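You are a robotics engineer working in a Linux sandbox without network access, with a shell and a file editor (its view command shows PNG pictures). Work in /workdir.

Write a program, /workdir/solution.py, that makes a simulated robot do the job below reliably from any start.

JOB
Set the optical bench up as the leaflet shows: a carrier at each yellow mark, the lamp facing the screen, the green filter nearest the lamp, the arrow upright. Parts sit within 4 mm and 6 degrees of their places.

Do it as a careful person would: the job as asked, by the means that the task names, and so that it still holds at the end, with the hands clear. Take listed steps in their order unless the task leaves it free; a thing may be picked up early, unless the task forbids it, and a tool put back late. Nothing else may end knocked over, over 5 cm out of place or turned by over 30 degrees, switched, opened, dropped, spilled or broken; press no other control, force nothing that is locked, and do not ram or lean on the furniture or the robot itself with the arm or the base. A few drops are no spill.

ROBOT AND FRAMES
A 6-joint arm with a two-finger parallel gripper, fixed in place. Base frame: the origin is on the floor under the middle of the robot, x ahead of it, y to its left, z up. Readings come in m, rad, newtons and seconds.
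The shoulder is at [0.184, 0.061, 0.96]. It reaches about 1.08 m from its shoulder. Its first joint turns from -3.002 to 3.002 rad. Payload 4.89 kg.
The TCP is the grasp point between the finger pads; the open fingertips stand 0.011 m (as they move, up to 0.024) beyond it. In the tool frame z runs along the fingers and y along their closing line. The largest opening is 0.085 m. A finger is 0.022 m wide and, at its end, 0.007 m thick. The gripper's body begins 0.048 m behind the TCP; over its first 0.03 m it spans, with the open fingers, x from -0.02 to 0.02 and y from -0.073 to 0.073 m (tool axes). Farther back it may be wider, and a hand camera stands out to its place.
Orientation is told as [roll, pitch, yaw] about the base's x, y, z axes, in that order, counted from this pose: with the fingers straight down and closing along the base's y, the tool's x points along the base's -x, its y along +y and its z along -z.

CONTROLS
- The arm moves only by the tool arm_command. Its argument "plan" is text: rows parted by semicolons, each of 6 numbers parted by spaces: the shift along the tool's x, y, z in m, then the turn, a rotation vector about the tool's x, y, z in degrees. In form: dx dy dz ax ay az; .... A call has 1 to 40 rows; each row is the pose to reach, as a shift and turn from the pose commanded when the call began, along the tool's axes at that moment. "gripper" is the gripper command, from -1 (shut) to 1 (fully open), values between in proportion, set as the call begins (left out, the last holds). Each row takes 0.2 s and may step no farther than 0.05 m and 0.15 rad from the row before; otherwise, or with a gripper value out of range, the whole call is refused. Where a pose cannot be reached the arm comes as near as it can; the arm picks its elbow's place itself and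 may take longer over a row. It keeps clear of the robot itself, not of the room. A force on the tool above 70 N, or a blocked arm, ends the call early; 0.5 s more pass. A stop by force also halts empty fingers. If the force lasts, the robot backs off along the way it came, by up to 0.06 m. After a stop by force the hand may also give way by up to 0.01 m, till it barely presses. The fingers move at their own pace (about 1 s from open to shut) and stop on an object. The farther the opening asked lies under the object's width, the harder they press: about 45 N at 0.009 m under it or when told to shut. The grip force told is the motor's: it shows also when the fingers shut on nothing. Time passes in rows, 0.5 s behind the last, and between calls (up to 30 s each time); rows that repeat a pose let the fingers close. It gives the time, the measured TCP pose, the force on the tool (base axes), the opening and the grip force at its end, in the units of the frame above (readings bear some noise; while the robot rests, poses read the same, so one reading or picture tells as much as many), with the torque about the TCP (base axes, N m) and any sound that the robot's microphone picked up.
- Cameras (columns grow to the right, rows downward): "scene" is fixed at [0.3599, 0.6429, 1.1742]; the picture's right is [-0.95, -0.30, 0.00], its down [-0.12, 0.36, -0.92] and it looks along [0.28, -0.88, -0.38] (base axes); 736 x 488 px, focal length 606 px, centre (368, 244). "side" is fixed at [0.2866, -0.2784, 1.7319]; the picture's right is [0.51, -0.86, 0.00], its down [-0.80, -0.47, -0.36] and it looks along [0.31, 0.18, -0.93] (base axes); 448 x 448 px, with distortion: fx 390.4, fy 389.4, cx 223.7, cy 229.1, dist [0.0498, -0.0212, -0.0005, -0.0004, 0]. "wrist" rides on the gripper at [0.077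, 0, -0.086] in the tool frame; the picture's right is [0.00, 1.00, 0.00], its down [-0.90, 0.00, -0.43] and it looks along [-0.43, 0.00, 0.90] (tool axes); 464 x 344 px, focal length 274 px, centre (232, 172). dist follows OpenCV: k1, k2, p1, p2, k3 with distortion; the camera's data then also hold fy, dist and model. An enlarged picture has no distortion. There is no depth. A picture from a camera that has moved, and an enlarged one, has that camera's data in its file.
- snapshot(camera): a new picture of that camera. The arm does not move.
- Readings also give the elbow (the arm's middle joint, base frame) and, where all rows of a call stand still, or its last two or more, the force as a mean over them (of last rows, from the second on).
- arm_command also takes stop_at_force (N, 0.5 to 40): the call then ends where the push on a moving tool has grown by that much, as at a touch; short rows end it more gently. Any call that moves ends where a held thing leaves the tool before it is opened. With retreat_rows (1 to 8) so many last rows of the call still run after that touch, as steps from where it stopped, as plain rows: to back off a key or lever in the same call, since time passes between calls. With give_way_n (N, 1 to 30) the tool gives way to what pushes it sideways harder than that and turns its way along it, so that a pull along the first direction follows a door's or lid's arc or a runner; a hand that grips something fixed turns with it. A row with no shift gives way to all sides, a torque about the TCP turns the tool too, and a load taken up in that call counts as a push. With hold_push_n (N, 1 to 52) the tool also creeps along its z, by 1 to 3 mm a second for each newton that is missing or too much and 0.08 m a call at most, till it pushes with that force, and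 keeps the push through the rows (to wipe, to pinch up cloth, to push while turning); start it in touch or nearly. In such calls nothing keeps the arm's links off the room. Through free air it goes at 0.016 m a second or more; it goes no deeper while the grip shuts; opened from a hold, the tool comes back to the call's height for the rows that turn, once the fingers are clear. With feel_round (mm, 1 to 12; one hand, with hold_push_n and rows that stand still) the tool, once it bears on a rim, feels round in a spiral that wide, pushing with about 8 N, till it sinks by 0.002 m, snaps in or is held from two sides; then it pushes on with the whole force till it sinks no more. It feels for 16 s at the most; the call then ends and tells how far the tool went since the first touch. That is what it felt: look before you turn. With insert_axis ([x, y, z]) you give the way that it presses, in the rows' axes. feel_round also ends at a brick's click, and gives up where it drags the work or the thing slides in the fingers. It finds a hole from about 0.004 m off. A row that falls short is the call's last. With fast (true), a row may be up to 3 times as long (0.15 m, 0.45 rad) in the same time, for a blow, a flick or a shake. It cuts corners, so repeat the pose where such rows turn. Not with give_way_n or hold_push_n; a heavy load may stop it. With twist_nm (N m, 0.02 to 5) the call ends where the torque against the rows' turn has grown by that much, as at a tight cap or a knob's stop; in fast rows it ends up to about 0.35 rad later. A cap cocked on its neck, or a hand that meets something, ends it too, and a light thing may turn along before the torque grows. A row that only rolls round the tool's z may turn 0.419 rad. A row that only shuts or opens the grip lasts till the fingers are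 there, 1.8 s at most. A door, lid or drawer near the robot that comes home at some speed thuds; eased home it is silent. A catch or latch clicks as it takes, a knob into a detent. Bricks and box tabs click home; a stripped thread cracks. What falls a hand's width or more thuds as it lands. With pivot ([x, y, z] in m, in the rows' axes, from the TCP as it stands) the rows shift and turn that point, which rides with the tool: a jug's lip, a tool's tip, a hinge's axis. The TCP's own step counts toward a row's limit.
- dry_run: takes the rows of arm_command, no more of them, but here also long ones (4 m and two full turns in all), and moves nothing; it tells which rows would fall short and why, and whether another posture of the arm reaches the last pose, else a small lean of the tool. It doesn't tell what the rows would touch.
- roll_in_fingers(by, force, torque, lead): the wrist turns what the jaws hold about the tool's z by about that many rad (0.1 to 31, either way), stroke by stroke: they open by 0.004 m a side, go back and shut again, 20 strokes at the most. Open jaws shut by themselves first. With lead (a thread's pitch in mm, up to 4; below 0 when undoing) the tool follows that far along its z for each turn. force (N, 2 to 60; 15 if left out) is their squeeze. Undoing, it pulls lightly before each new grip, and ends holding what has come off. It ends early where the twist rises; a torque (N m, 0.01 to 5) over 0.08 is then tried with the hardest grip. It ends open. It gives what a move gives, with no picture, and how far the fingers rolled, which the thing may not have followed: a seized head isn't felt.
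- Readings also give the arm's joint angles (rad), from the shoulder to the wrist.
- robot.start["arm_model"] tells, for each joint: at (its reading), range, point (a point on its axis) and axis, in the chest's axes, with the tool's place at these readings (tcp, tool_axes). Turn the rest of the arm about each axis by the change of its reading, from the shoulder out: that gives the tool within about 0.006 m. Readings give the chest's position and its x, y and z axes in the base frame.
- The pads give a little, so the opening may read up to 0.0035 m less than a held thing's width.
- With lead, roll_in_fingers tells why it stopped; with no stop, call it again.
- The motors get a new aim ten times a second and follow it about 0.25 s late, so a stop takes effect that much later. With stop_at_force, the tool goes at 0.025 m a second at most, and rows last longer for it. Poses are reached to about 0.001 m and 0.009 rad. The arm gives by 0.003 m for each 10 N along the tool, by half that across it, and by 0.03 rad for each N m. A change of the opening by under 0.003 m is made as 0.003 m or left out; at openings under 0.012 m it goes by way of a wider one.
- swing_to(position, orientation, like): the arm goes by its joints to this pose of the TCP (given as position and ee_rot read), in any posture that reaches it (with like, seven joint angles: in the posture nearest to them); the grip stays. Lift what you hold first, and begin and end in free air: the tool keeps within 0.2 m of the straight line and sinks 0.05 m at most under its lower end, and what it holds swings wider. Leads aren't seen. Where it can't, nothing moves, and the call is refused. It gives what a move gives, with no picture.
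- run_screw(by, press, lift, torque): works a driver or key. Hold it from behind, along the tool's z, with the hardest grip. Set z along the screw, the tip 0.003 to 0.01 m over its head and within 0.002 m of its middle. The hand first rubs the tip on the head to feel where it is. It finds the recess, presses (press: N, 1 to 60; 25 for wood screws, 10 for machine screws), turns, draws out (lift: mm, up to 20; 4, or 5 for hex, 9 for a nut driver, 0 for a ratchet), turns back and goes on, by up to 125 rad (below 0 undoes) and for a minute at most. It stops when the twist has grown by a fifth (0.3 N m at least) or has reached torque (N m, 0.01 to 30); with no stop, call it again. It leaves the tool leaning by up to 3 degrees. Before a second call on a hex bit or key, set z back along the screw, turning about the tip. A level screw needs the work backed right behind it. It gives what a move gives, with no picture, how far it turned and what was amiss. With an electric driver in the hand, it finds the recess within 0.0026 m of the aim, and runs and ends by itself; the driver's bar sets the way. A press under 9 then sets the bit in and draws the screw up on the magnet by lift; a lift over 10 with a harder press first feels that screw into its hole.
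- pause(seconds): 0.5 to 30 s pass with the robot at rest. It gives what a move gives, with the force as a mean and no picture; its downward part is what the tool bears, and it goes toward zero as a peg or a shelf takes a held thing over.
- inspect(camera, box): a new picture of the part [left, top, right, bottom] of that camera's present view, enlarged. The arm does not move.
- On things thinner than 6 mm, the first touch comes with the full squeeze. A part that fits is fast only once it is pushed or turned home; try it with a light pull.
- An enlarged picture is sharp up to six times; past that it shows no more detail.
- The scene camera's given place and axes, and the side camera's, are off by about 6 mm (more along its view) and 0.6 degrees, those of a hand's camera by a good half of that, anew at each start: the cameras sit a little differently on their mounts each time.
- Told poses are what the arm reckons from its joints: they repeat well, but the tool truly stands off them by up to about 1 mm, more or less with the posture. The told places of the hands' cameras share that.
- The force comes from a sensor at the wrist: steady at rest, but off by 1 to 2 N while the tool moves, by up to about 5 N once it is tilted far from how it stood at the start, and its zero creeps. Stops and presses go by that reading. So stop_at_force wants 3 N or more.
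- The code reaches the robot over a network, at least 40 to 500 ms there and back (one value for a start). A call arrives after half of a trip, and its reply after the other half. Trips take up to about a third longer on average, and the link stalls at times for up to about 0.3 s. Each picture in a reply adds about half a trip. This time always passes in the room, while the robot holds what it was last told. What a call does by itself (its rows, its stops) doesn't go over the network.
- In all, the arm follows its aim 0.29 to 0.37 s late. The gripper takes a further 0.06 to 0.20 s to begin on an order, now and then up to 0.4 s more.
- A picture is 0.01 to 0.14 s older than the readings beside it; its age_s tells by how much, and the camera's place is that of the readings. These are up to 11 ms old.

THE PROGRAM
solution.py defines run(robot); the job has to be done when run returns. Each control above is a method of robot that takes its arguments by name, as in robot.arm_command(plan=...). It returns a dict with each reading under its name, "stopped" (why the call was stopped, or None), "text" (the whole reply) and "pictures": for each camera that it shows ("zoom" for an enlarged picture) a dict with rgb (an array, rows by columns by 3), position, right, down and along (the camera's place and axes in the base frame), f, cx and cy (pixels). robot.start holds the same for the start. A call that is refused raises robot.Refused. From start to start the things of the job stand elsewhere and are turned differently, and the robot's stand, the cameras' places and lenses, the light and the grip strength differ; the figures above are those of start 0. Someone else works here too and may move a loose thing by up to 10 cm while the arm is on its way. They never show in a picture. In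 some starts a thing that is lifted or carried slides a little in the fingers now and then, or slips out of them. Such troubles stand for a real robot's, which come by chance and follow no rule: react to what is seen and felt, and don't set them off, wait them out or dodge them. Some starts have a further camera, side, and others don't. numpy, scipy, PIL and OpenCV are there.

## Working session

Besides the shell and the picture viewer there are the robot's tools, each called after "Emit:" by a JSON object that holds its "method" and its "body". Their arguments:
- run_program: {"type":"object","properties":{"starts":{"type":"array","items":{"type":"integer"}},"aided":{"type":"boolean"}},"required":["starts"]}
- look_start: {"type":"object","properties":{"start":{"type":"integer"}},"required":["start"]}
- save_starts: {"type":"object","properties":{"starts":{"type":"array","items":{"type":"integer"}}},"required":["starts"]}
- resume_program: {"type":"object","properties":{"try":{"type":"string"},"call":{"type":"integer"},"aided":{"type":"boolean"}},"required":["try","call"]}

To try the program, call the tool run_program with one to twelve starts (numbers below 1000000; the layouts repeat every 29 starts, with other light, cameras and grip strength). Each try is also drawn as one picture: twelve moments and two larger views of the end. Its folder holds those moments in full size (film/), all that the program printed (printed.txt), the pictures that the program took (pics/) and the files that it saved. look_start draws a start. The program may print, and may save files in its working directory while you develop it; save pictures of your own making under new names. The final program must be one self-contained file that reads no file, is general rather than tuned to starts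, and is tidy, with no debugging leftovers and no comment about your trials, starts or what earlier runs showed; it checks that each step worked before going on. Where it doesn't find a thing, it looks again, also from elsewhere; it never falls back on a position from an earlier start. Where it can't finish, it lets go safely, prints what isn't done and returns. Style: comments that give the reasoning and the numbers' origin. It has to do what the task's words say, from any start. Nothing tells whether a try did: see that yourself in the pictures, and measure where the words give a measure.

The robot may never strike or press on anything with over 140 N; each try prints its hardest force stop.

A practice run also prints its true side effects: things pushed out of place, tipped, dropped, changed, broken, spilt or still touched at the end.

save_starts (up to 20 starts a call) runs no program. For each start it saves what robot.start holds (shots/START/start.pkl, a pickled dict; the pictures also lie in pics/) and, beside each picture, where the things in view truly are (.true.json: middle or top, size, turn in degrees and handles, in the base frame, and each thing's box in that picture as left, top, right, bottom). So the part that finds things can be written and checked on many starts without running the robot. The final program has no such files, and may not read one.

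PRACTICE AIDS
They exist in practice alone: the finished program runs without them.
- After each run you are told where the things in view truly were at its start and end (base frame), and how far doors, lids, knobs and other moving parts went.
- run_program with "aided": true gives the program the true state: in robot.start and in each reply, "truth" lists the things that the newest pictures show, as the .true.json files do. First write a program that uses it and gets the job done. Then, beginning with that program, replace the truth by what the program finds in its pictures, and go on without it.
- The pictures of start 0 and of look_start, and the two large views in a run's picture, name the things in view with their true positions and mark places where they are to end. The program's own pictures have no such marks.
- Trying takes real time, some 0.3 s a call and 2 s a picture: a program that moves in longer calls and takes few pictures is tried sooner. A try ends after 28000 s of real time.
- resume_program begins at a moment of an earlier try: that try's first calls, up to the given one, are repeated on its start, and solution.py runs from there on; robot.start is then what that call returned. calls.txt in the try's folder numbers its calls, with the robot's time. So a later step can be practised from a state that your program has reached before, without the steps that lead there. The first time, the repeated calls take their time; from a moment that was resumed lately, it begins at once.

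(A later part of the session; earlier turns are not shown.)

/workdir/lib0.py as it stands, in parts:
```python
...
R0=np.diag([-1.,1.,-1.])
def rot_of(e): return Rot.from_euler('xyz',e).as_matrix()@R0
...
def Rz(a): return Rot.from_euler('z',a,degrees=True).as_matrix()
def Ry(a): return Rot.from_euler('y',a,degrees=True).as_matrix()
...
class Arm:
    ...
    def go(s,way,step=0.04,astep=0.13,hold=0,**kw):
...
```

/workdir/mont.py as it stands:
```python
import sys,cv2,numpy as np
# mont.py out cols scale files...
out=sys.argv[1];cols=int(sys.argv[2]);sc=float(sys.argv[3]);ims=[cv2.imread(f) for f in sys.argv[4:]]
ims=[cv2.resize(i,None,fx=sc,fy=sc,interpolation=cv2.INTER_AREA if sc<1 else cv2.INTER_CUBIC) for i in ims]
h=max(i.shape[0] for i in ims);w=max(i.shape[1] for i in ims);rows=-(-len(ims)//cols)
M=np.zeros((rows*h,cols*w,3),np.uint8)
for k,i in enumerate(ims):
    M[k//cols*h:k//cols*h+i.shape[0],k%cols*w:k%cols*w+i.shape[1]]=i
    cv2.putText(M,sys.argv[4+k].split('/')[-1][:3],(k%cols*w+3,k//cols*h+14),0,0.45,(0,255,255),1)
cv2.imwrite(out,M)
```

View /tmp/a.png

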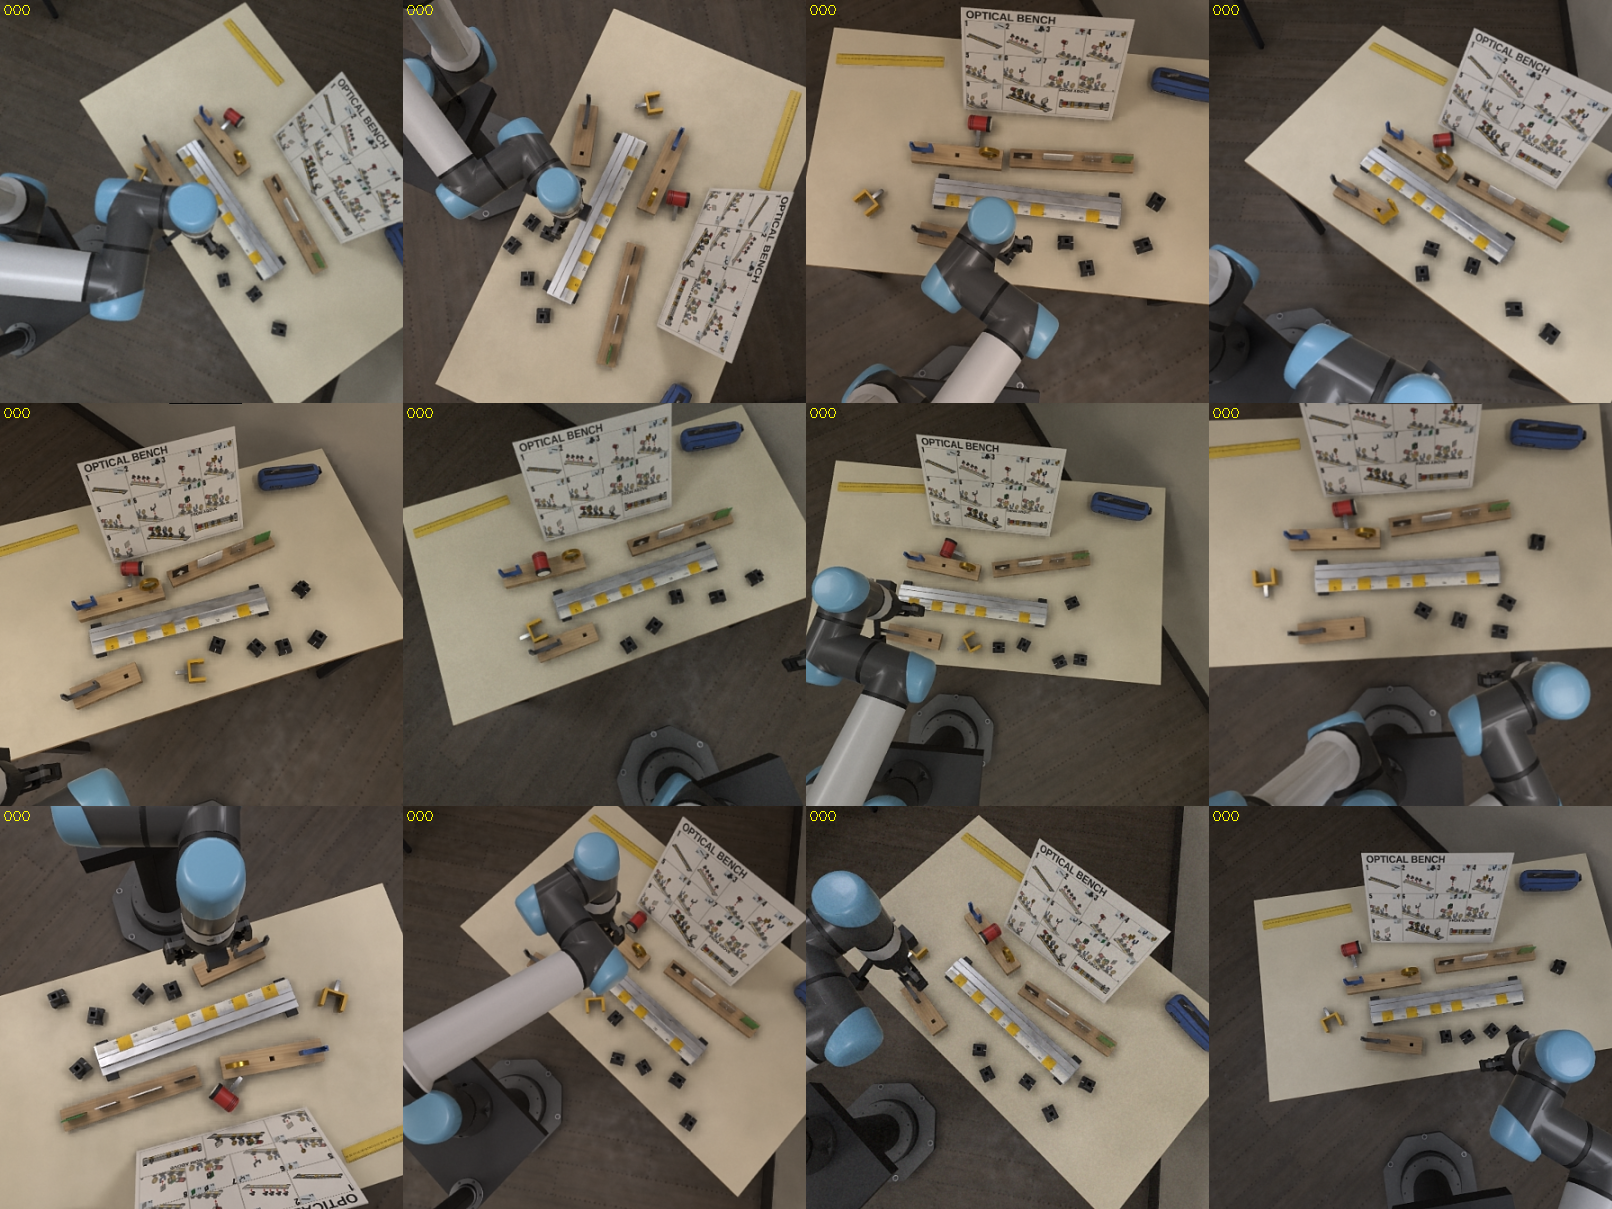

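View /tmp/b.png

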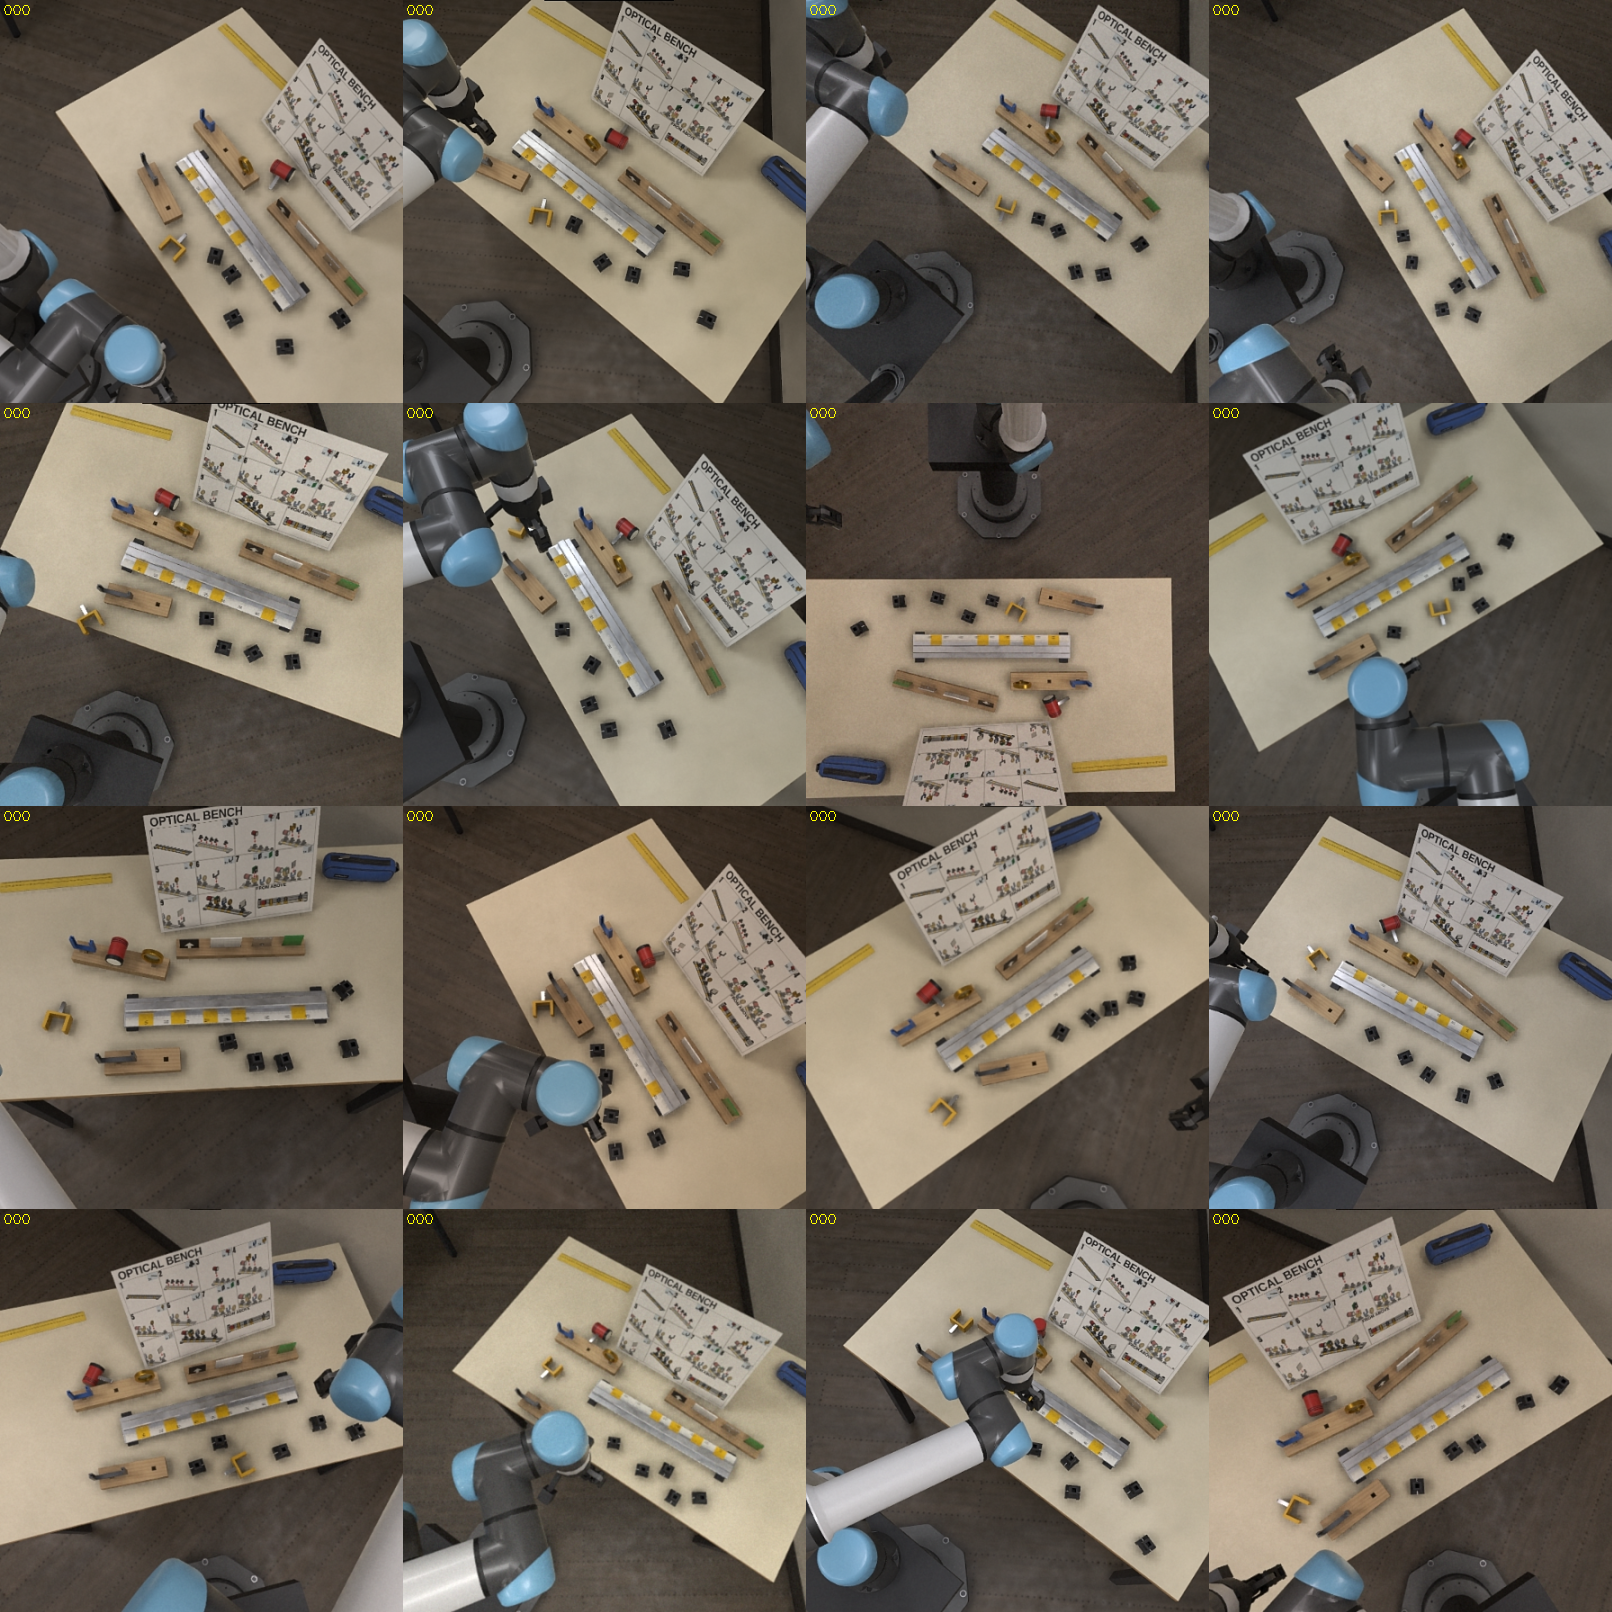

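```bash
cd /workdir; cat >> lib0.py <<'E'
CAM_P=np.array([0.077,0,-0.086]); CAM_R=np.array([[0,1,0],[-0.9031,0,-0.4294],[-0.4294,0,0.9031]]).T
def look_pose(target,dist,yaw,tilt,v=120):
    # tilt: angle of the ray from the vertical, positive = looking forward (away from the camera side)
    off=np.degrees(np.arctan((v-172)/274.4))
    R=Rz(yaw)@Ry(-(tilt-25.43-off))@R0
    ray=R@CAM_R@np.array([0,(v-172)/274.4,1]); ray/=np.linalg.norm(ray)
    return np.array(target)-ray*dist-R@CAM_P,R
def zoom(robot,half,v=120,u=232):
    return robot.inspect(camera='wrist',box=[u-half*464/344,v-half,u+half*464/344,v+half])
E
cat lib0.py > solution.py; cat >> solution.py <<'E'
def run(robot):
    a=Arm(robot)
    robot.inspect(camera='scene',box=[490,0,690,170])
    def see(t,size,views,dist=0.2):
        for yaw,tilt in views:
            p,R=look_pose(t,dist,yaw,tilt)
            r=a.go([(np.r_[a.p[:2],max(a.p[2],0.95)],a.R),(np.r_[p[:2],max(p[2],0.95)],R),(p,R)],hold=1)
            print(t,yaw,tilt,np.round(p,3),r['position'],r['stopped'])
            zoom(robot,int(size/2/dist*274))
    see([0.515,-0.306,0.762],0.07,[(0,0),(0,45),(90,45),(-90,45),(45,35)],0.22)
    see([0.686,0.07,0.757],0.12,[(0,0),(0,40),(-90,45),(90,40)],0.22)
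    see([0.686,-0.37,0.757],0.12,[(0,0),(0,40),(90,45)],0.22)
    see([0.646,0.174,0.754],0.1,[(21,0),(21,45),(111,45),(-69,45)],0.22)
    see([0.805,0.152,0.79],0.09,[(0,0),(0,45),(-80,40),(80,40)],0.22)
    see([0.805,-0.03,0.80],0.09,[(0,0),(0,45),(-70,35)],0.22)
    see([0.879,-0.007,0.76],0.1,[(0,0),(-70,30),(70,30)],0.22)
    see([0.524,0.104,0.79],0.1,[(0,0),(0,45),(80,40)],0.22)
    see([0.845,-0.188,0.775],0.08,[(0,0),(0,45)],0.22)
    see([0.836,-0.283,0.775],0.08,[(0,45)],0.22)
    see([0.828,-0.377,0.775],0.08,[(0,45)],0.22)
    see([0.822,-0.457,0.775],0.08,[(0,45),(70,40)],0.22)
E
```

```text
(no output)
```

Emit:
{"method": "run_program", "body": {"starts": [0]}}

```text
start 0: the program ran to its end; ended at 131 s after 71 calls; force stops 0; side effects: none; picture: runs/006_start0/film.png
truly, at the start (base frame, m): bench rail middle [0.686, -0.149, 0.757], turned -90.0 degrees; rail carrier middle [0.525, -0.127, 0.762], turned 75.0 degrees; rail carrier middle [0.56, -0.24, 0.762], turned 59.0 degrees; rail carrier middle [0.515, -0.306, 0.762], turned -92.0 degrees; rail carrier middle [0.572, -0.379, 0.762], turned -99.0 degrees; rail carrier middle [0.587, -0.51, 0.762], turned -163.0 degrees; single frame middle [0.805, 0.152, 0.784], turned -90.0 degrees; bench lamp middle [0.879, -0.007, 0.756], turned 12.0 degrees; mounted lens middle [0.805, -0.03, 0.791], turned -90.0 degrees; wide frame middle [0.524, 0.104, 0.784], turned -89.0 degrees; double frame middle [0.646, 0.174, 0.754], turned 21.0 degrees; arrow target middle [0.845, -0.188, 0.771], turned -95.0 degrees; picture screen middle [0.836, -0.283, 0.773], turned -95.0 degrees; aperture plate middle [0.828, -0.377, 0.771], turned -95.0 degrees; colour filter middle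 [0.822, -0.457, 0.771], turned -95.0 degrees; post holder middle [0.525, 0.048, 0.752], turned -89.0 degrees
truly, at the end (base frame, m): bench rail middle [0.686, -0.149, 0.757], turned -90.0 degrees; rail carrier middle [0.525, -0.127, 0.762], turned 75.0 degrees; rail carrier middle [0.56, -0.24, 0.762], turned 59.0 degrees; rail carrier middle [0.515, -0.306, 0.762], turned -92.0 degrees; rail carrier middle [0.572, -0.379, 0.762], turned -99.0 degrees; rail carrier middle [0.587, -0.51, 0.762], turned -163.0 degrees; single frame middle [0.805, 0.152, 0.784], turned -90.0 degrees; bench lamp middle [0.879, -0.007, 0.756], turned 12.0 degrees; mounted lens middle [0.805, -0.03, 0.791], turned -90.0 degrees; wide frame middle [0.524, 0.104, 0.784], turned -89.0 degrees; double frame middle [0.646, 0.174, 0.754], turned 21.0 degrees; arrow target middle [0.845, -0.188, 0.771], turned -95.0 degrees; picture screen middle [0.836, -0.283, 0.773], turned -95.0 degrees; aperture plate middle [0.828, -0.377, 0.771], turned -95.0 degrees; colour filter middle [0.822, -0.457, 0.771], turned -95.0 degrees; bench leaflet middle [1.047, -0.109, 0.873], turned -88.0 degrees
0.515 -0.26   0.882] [0.5143, -0.2605, 0.8822] None
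[0.515, -0.306, 0.762] 45 35 [ 0.498 -0.323  0.888] [0.4976, -0.3229, 0.8882] None
[0.686, 0.07, 0.757] 0 0 [0.739 0.07  0.874] [0.7385, 0.0695, 0.8745] None
[0.686, 0.07, 0.757] 0 40 [0.651 0.07  0.881] [0.6512, 0.0694, 0.8812] None
[0.686, 0.07, 0.757] -90 45 [0.686 0.116 0.877] [0.6856, 0.1149, 0.8775] None
[0.686, 0.07, 0.757] 90 40 [0.686 0.035 0.881] [0.6855, 0.0342, 0.881] None
[0.686, -0.37, 0.757] 0 0 [ 0.739 -0.37   0.874] [0.7382, -0.3707, 0.8748] None
[0.686, -0.37, 0.757] 0 40 [ 0.651 -0.37   0.881] [0.6501, -0.3706, 0.8812] None
[0.686, -0.37, 0.757] 90 45 [ 0.686 -0.416  0.877] [0.6854, -0.4166, 0.8776] None
[0.646, 0.174, 0.754] 21 0 [0.695 0.193 0.871] [0.6955, 0.1923, 0.8715] None
[0.646, 0.174, 0.754] 21 45 [0.603 0.158 0.874] [0.6032, 0.157, 0.8747] None
[0.646, 0.174, 0.754] 111 45 [0.662 0.131 0.874] [0.6629, 0.1307, 0.8747] None
[0.646, 0.174, 0.754] -69 45 [0.63  0.217 0.874] [0.6295, 0.216, 0.8746] None
[0.805, 0.152, 0.79] 0 0 [0.858 0.152 0.907] [0.8577, 0.1512, 0.9074] None
[0.805, 0.152, 0.79] 0 45 [0.759 0.152 0.91 ] [0.7589, 0.1516, 0.9104] None
[0.805, 0.152, 0.79] -80 40 [0.799 0.187 0.914] [0.7984, 0.1855, 0.9139] None
[0.805, 0.152, 0.79] 80 40 [0.799 0.117 0.914] [0.7984, 0.1162, 0.9142] None
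[0.805, -0.03, 0.8] 0 0 [ 0.858 -0.03   0.917] [0.8574, -0.0312, 0.9178] None
[0.805, -0.03, 0.8] 0 45 [ 0.759 -0.03   0.92 ] [0.759, -0.0306, 0.9206] None
[0.805, -0.03, 0.8] -70 35 [ 0.797 -0.007  0.926] [0.7963, -0.0079, 0.9265] None
[0.879, -0.007, 0.76] 0 0 [ 0.932 -0.007  0.877] [0.9086, -0.0077, 0.9504] None
[0.879, -0.007, 0.76] -70 30 [0.875 0.005 0.888] [0.9055, -0.0071, 0.9611] None
[0.879, -0.007, 0.76] 70 30 [ 0.875 -0.019  0.888] [0.9056, -0.0074, 0.9647] None
[0.524, 0.104, 0.79] 0 0 [0.577 0.104 0.907] [0.9057, -0.0071, 0.968] None
[0.524, 0.104, 0.79] 0 45 [0.478 0.104 0.91 ] [0.9035, -0.0068, 0.9771] None
[0.524, 0.104, 0.79] 80 40 [0.518 0.069 0.914] [0.9037, -0.0069, 0.979] None
[0.845, -0.188, 0.775] 0 0 [ 0.898 -0.188  0.892] [0.9039, -0.0074, 0.9816] None
[0.845, -0.188, 0.775] 0 45 [ 0.799 -0.188  0.895] [0.9015, -0.0062, 0.9915] None
[0.836, -0.283, 0.775] 0 45 [ 0.79  -0.283  0.895] [0.9018, -0.0063, 0.9926] None
[0.828, -0.377, 0.775] 0 45 [ 0.782 -0.377  0.895] [0.9026, -0.0071, 0.9941] None
[0.822, -0.457, 0.775] 0 45 [ 0.776 -0.457  0.895] [0.9027, -0.0074, 0.9957] None
[0.822, -0.457, 0.775] 70 40 [ 0.81  -0.49   0.899] [0.9025, -0.0069, 0.9975] None
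```

```bash
cd /workdir; ls runs/006_start0/pics/*.png | tr '\n' ' '
```

```text
runs/006_start0/pics/000_scene.png runs/006_start0/pics/000_side.png runs/006_start0/pics/000_wrist.png runs/006_start0/pics/001_zoom.png runs/006_start0/pics/003_zoom.png runs/006_start0/pics/006_zoom.png runs/006_start0/pics/009_zoom.png runs/006_start0/pics/012_zoom.png runs/006_start0/pics/015_zoom.png runs/006_start0/pics/017_zoom.png runs/006_start0/pics/020_zoom.png runs/006_start0/pics/022_zoom.png runs/006_start0/pics/026_zoom.png runs/006_start0/pics/028_zoom.png runs/006_start0/pics/031_zoom.png runs/006_start0/pics/034_zoom.png runs/006_start0/pics/037_zoom.png runs/006_start0/pics/039_zoom.png runs/006_start0/pics/042_zoom.png runs/006_start0/pics/045_zoom.png runs/006_start0/pics/047_zoom.png runs/006_start0/pics/050_zoom.png runs/006_start0/pics/052_zoom.png runs/006_start0/pics/055_zoom.png runs/006_start0/pics/057_zoom.png runs/006_start0/pics/060_zoom.png runs/006_start0/pics/062_zoom.png runs/006_start0/pics/065_zoom.png runs/006_start0/pics/067_zoom.png runs/006_start0/pics/069_zoom.png runs/006_start0/pics/071_zoom.png runs/006_start0/pics/074_zoom.png runs/006_start0/pics/076_zoom.png runs/006_start0/pics/078_zoom.png runs/006_start0/pics/080_zoom.png runs/006_start0/pics/082_zoom.png runs/006_start0/pics/085_zoom.png runs/006_start0/pics/087_zoom.png runs/006_start0/pics/089_zoom.png 
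```

```bash
cd /workdir; cut -c1-260 runs/006_start0/calls.txt | sed -n '40,52p'; cd runs/006_start0/pics; python3 ../../../mont.py /tmp/a.png 3 1 003* 006* 009* 012* 015* 017* 020* 022* 026* 2>/dev/null; python3 ../../../mont.py /tmp/a.png 3 1 {003,006,009,012,015,017,020,022,026}_zoom.png
```

```text
40 98.8 s arm_command
41 99.0 s inspect
42 103.0 s arm_command
43 103.3 s inspect
44 106.3 s arm_command
45 106.6 s inspect
46 110.2 s arm_command
47 110.5 s inspect
48 113.7 s arm_command
49 113.9 s inspect
50 115.2 s arm_command
51 115.5 s inspect
52 116.9 s arm_command
```

View /tmp/a.png

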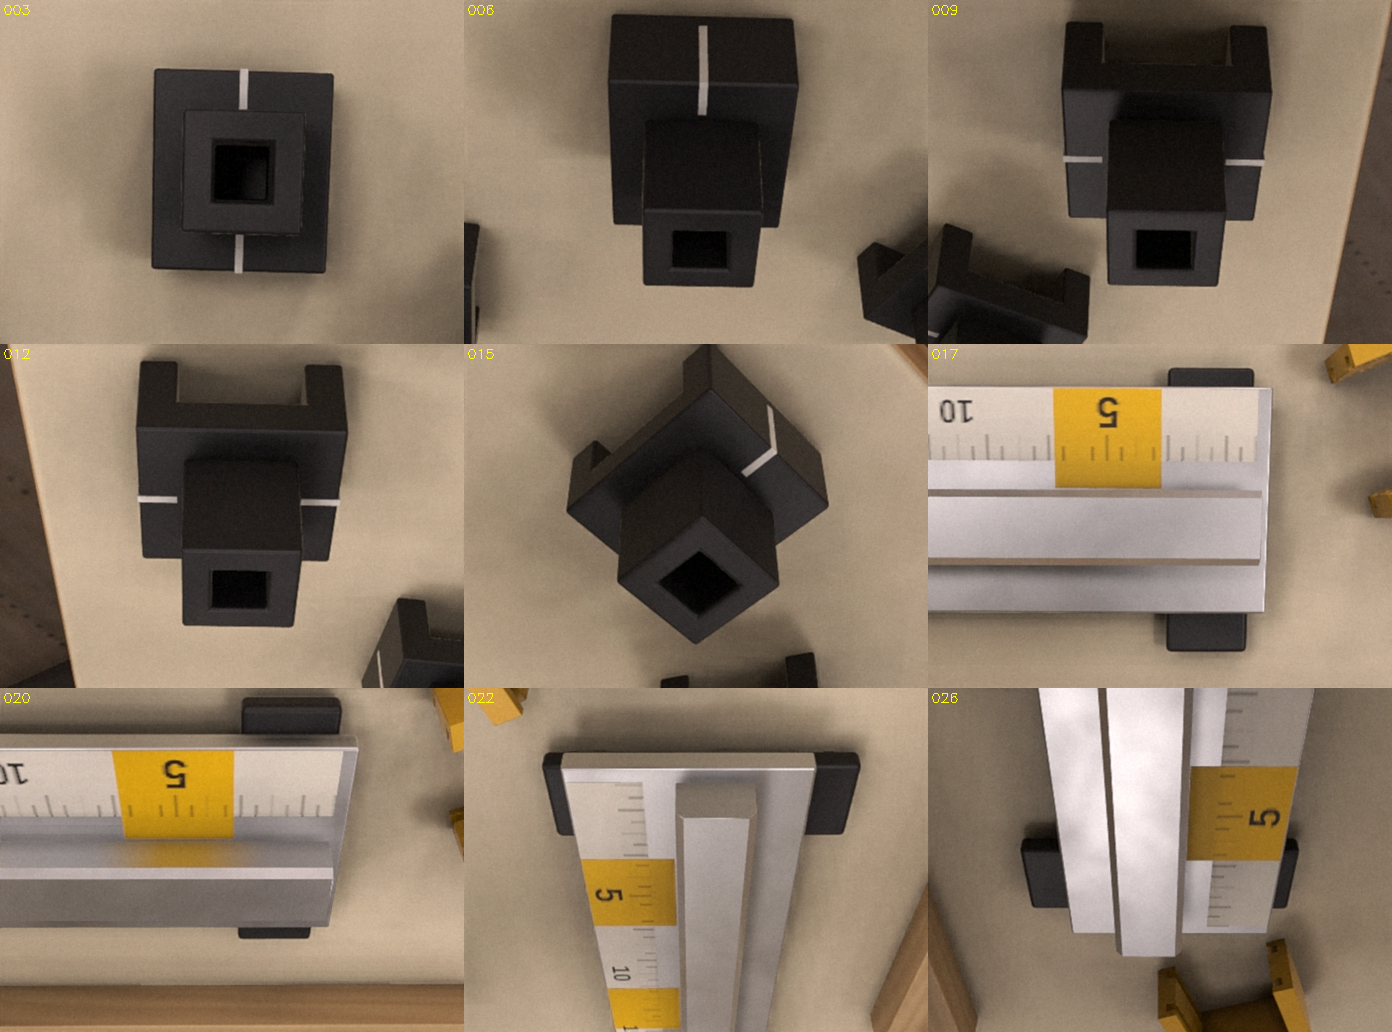

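View /workdir/runs/006_start0/film.png

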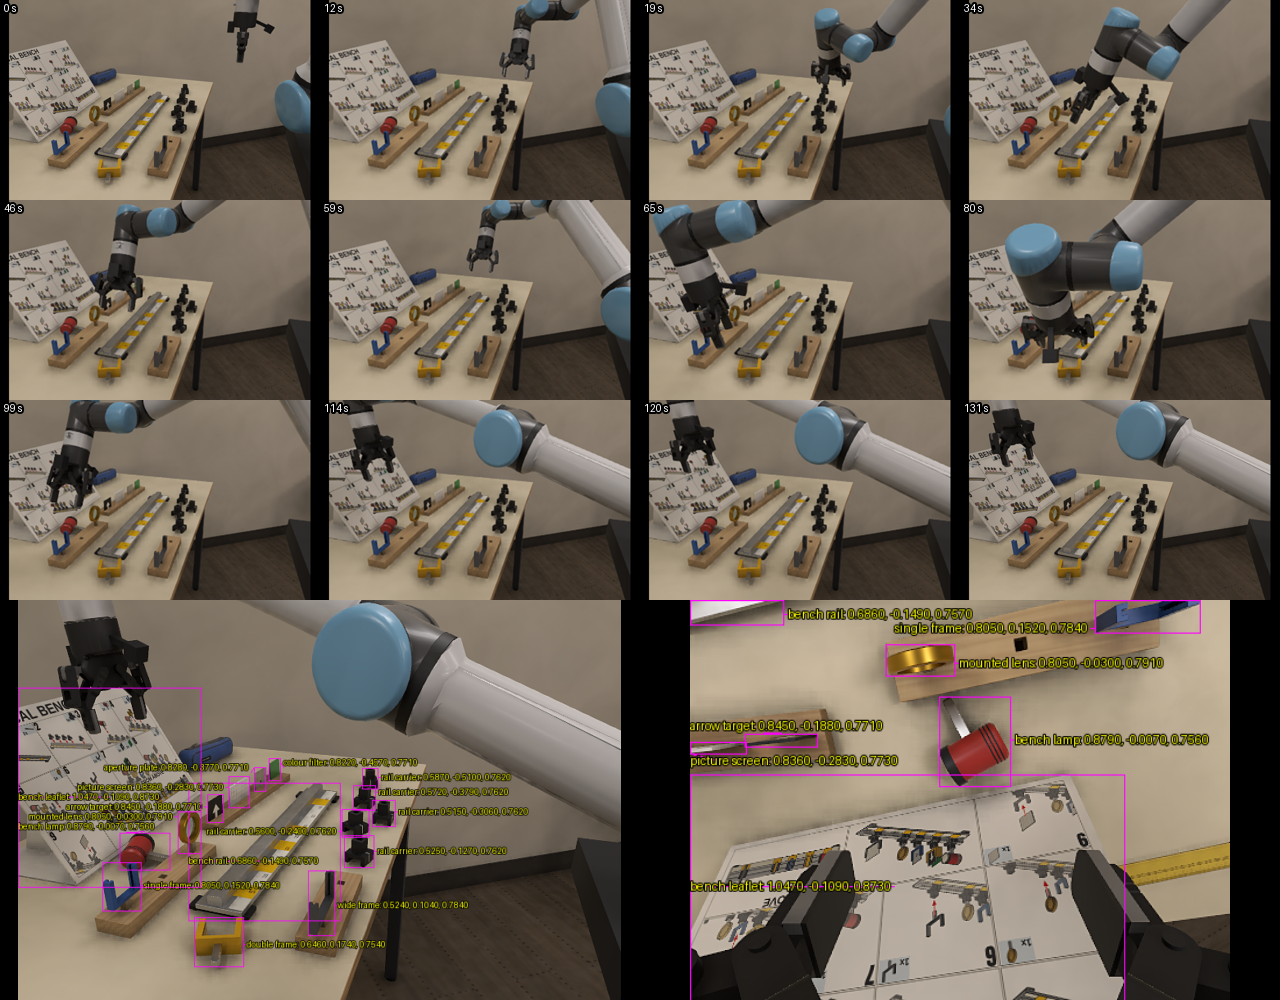

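```bash
cd /workdir/runs/006_start0/pics; python3 ../../../mont.py /tmp/a.png 3 1 {037,039,042,045,047,050,052,055,057,060,062,001}_zoom.png
```

```text
(no output)
```

View /tmp/a.png

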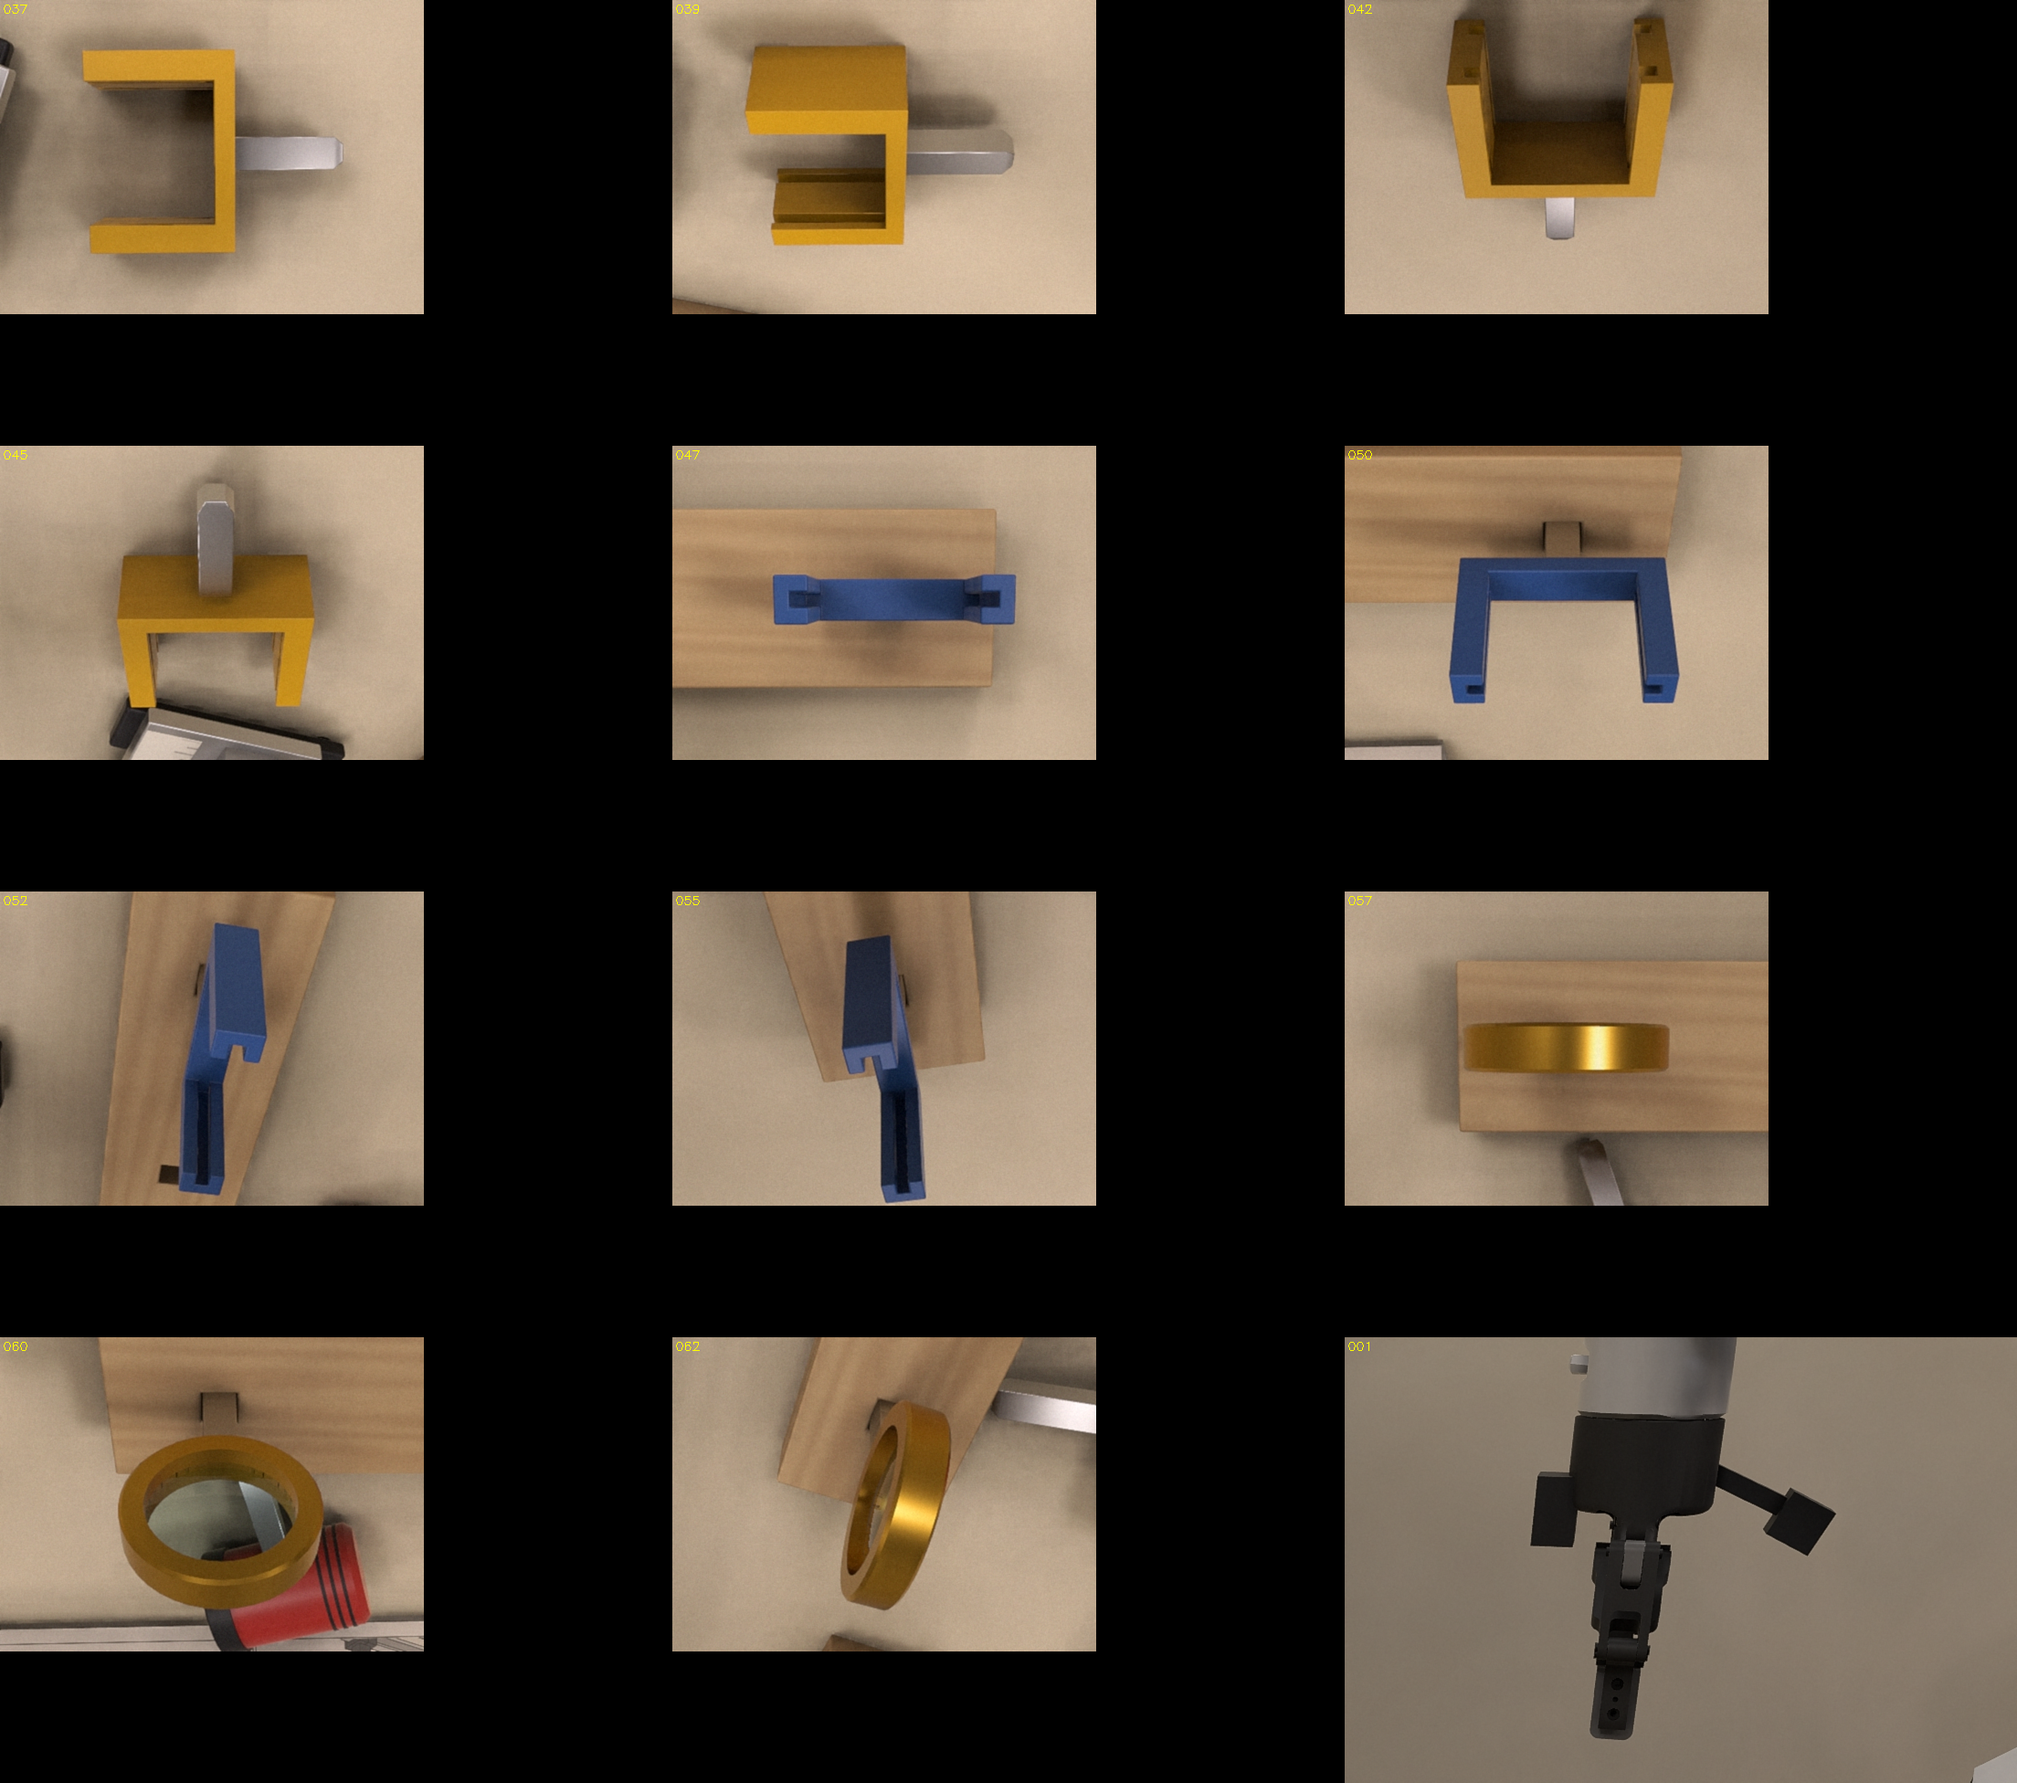

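```bash
cd /workdir; cat > chk.py <<'E'
import pickle,numpy as np
from lib0 import *
for s in range(29):
    d=pickle.load(open(f'shots/{s}/start.pkl','rb'))
    w=d['pictures']['wrist'];R=rot_of(d['ee_rot'])
    C=np.array([w['right'],w['down'],w['along']]).T
    m=d['arm_model']
    print(s,np.round(R.T@(w['position']-d['position'])*1000,1),np.round(np.degrees(Rot.from_matrix(CAM_R.T@R.T@C).as_rotvec()),2),[c for c,p in d['pictures'].items() if 'dist' in p], np.round((np.array(m['tcp'])+d['chest position']-d['position'])*1000,1))
E
python3 chk.py | head -14
cat >> lib0.py <<'E'
import pickle
def ik(p,R):
    z=R[:,2];W=np.array(p)-0.242*z-[0.06,0,0.96];r=np.hypot(*W[:2])
    q1=np.arctan2(W[1],W[0])-np.arcsin(0.134/r);er=np.array([np.cos(q1),np.sin(q1),0]);el=np.array([-er[1],er[0],0])
    q6=np.arccos(z@el);t0=(z-el*np.cos(q6))/np.sin(q6);dl=np.arctan2(-t0@er,-t0[2])
    a,b=W@er-0.1*np.cos(dl),W[2]+0.1*np.sin(dl)
    return np.hypot(a,b)
class Log:
    def __init__(s,robot): s.r=robot;s.start=robot.start;s.items=[];s.tag=''
    def arm_command(s,**k):
        s.last=s.r.arm_command(**k);return s.last
    def inspect(s,**k):
        r=s.r.inspect(**k);s.items.append(dict(tag=s.tag,pic=r['pictures']['zoom'],last={k:v for k,v in s.last.items() if k!='pictures'},own={k:v for k,v in r.items() if k!='pictures'}));return r
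    def save(s): pickle.dump(s.items,open('log.pkl','wb'))
E
cat lib0.py > solution.py; cat >> solution.py <<'E'
def run(robot):
    robot=Log(robot)
    a=Arm(robot)
    def see(tag,t,size,views,dist=0.2):
        robot.tag=tag
        for yaw,tilt in views:
            p,R=look_pose(t,dist,yaw,tilt)
            up=np.r_[p[:2],max(p[2],0.93)]
            if ik(up,R)>0.805 or ik(np.r_[a.p[:2],max(a.p[2],0.93)],a.R)>0.812: print('skip',tag,yaw,tilt);continue
            r=a.go([(np.r_[a.p[:2],max(a.p[2],0.93)],a.R),(up,R),(p,R)],hold=1)
            if np.linalg.norm(p-r['position'])>0.004: print(r['text'])
            zoom(robot,int(size/2/dist*274))
    see('carrier',[0.515,-0.306,0.762],0.07,[(0,0),(0,45),(90,60),(140,30),(-90,60),(-140,30),(45,35)],0.21)
    see('rail',[0.686,0.05,0.757],0.14,[(0,0),(0,55),(-90,60),(90,40),(150,30)],0.22)
    see('rail',[0.686,-0.15,0.757],0.2,[(0,10),(-90,40)],0.24)
    see('rail',[0.686,-0.35,0.757],0.14,[(0,0),(0,40),(90,60)],0.22)
    see('double',[0.646,0.174,0.754],0.1,[(21,0),(21,45),(111,60),(-69,45)],0.22)
    see('holderA',[0.805,0.06,0.76],0.2,[(0,15),(-60,45)],0.3)
    see('single',[0.805,0.152,0.79],0.09,[(0,5),(0,55),(-70,40),(70,40)],0.22)
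    see('lens',[0.805,-0.03,0.80],0.09,[(0,10),(0,55),(-60,35),(60,45)],0.22)
    see('lamp',[0.879,-0.007,0.76],0.1,[(0,18),(-55,40),(55,40),(80,50)],0.25)
    see('wide',[0.524,0.104,0.79],0.1,[(0,0),(0,55),(80,40),(-60,40)],0.22)
    see('holderB',[0.525,0.048,0.76],0.16,[(0,10),(50,45)],0.25)
    see('arrow',[0.845,-0.188,0.775],0.08,[(0,20),(0,55),(-60,45)],0.22)
    see('screen',[0.836,-0.283,0.775],0.09,[(0,55),(-60,45)],0.22)
    see('aperture',[0.828,-0.377,0.775],0.08,[(0,55),(-60,45)],0.22)
    see('filter',[0.822,-0.457,0.775],0.08,[(0,55),(-60,45)],0.22)
    see('leaflet',[1.0,-0.11,0.85],0.45,[(0,60),(-30,60),(30,60)],0.4)
    robot.tag='fingers'
    a.go([([0.6,0.0,0.97],R0),([0.68,0.36,0.95],R0),([0.68,0.36,0.82],R0)])
    for g in [1,0.5,0,-0.5,-0.9,-1]:
        r=a.go([(a.p,a.R)],hold=3,gripper=g);print(g,r['finger_gap'],r['finger_force'])
        robot.inspect(camera='wrist',box=[0,0,464,344])
    robot.save()
E
```

```text
0 [ 76.1   0.4 -86.9] [ 0.    0.   -0.03] ['side'] [-0.4 -0.2  0.4]
1 [ 76.2  -0.8 -86.8] [-0.04  0.02 -0.05] ['side'] [-0.1 -0.1  0.2]
2 [ 76.4   0.9 -86.6] [-0.    0.01 -0.05] ['side'] [ 0.  -0.4  0.1]
3 [ 77.5  -1.3 -86.9] [-0.02  0.05  0.11] ['side'] [-0.1 -0.3 -0.2]
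4 [ 76.7  -1.4 -86.8] [-0.13  0.02  0.03] ['side'] [-0.1 -0.2  0. ]
5 [ 77.8   0.6 -86.8] [-0.04  0.13 -0.09] ['side'] [-0.1 -0.1  0.2]
6 [ 76.7   1.1 -86.8] [-0.08  0.18 -0.01] ['side'] [ 0.  -0.2 -0.1]
7 [ 77.7   0.5 -86.7] [-0.14 -0.1   0.05] ['side'] [ 0.1  0.1 -0.2]
8 [ 75.2  -0.3 -87. ] [ 0.    0.02 -0.05] ['side'] [-0.1 -0.2  0.2]
9 [ 75.9  -0.9 -86.7] [-0.05 -0.   -0.09] ['side'] [ 0.  -0.1  0. ]
10 [ 76.2  -0.8 -86.7] [0.   0.08 0.02] ['side'] [ 0.  -0.4  0.1]
11 [ 76.   -0.9 -86.8] [-0.    0.01  0.01] ['side'] [-0.1  0.1  0.3]
12 [ 76.1  -1.5 -86.7] [-0.05  0.01  0.12] ['side'] [-0.1 -0.3 -0.1]
13 [ 77.7  -1.  -86.6] [-0.12 -0.03 -0.1 ] ['side'] [-0.2 -0.2  0. ]
```

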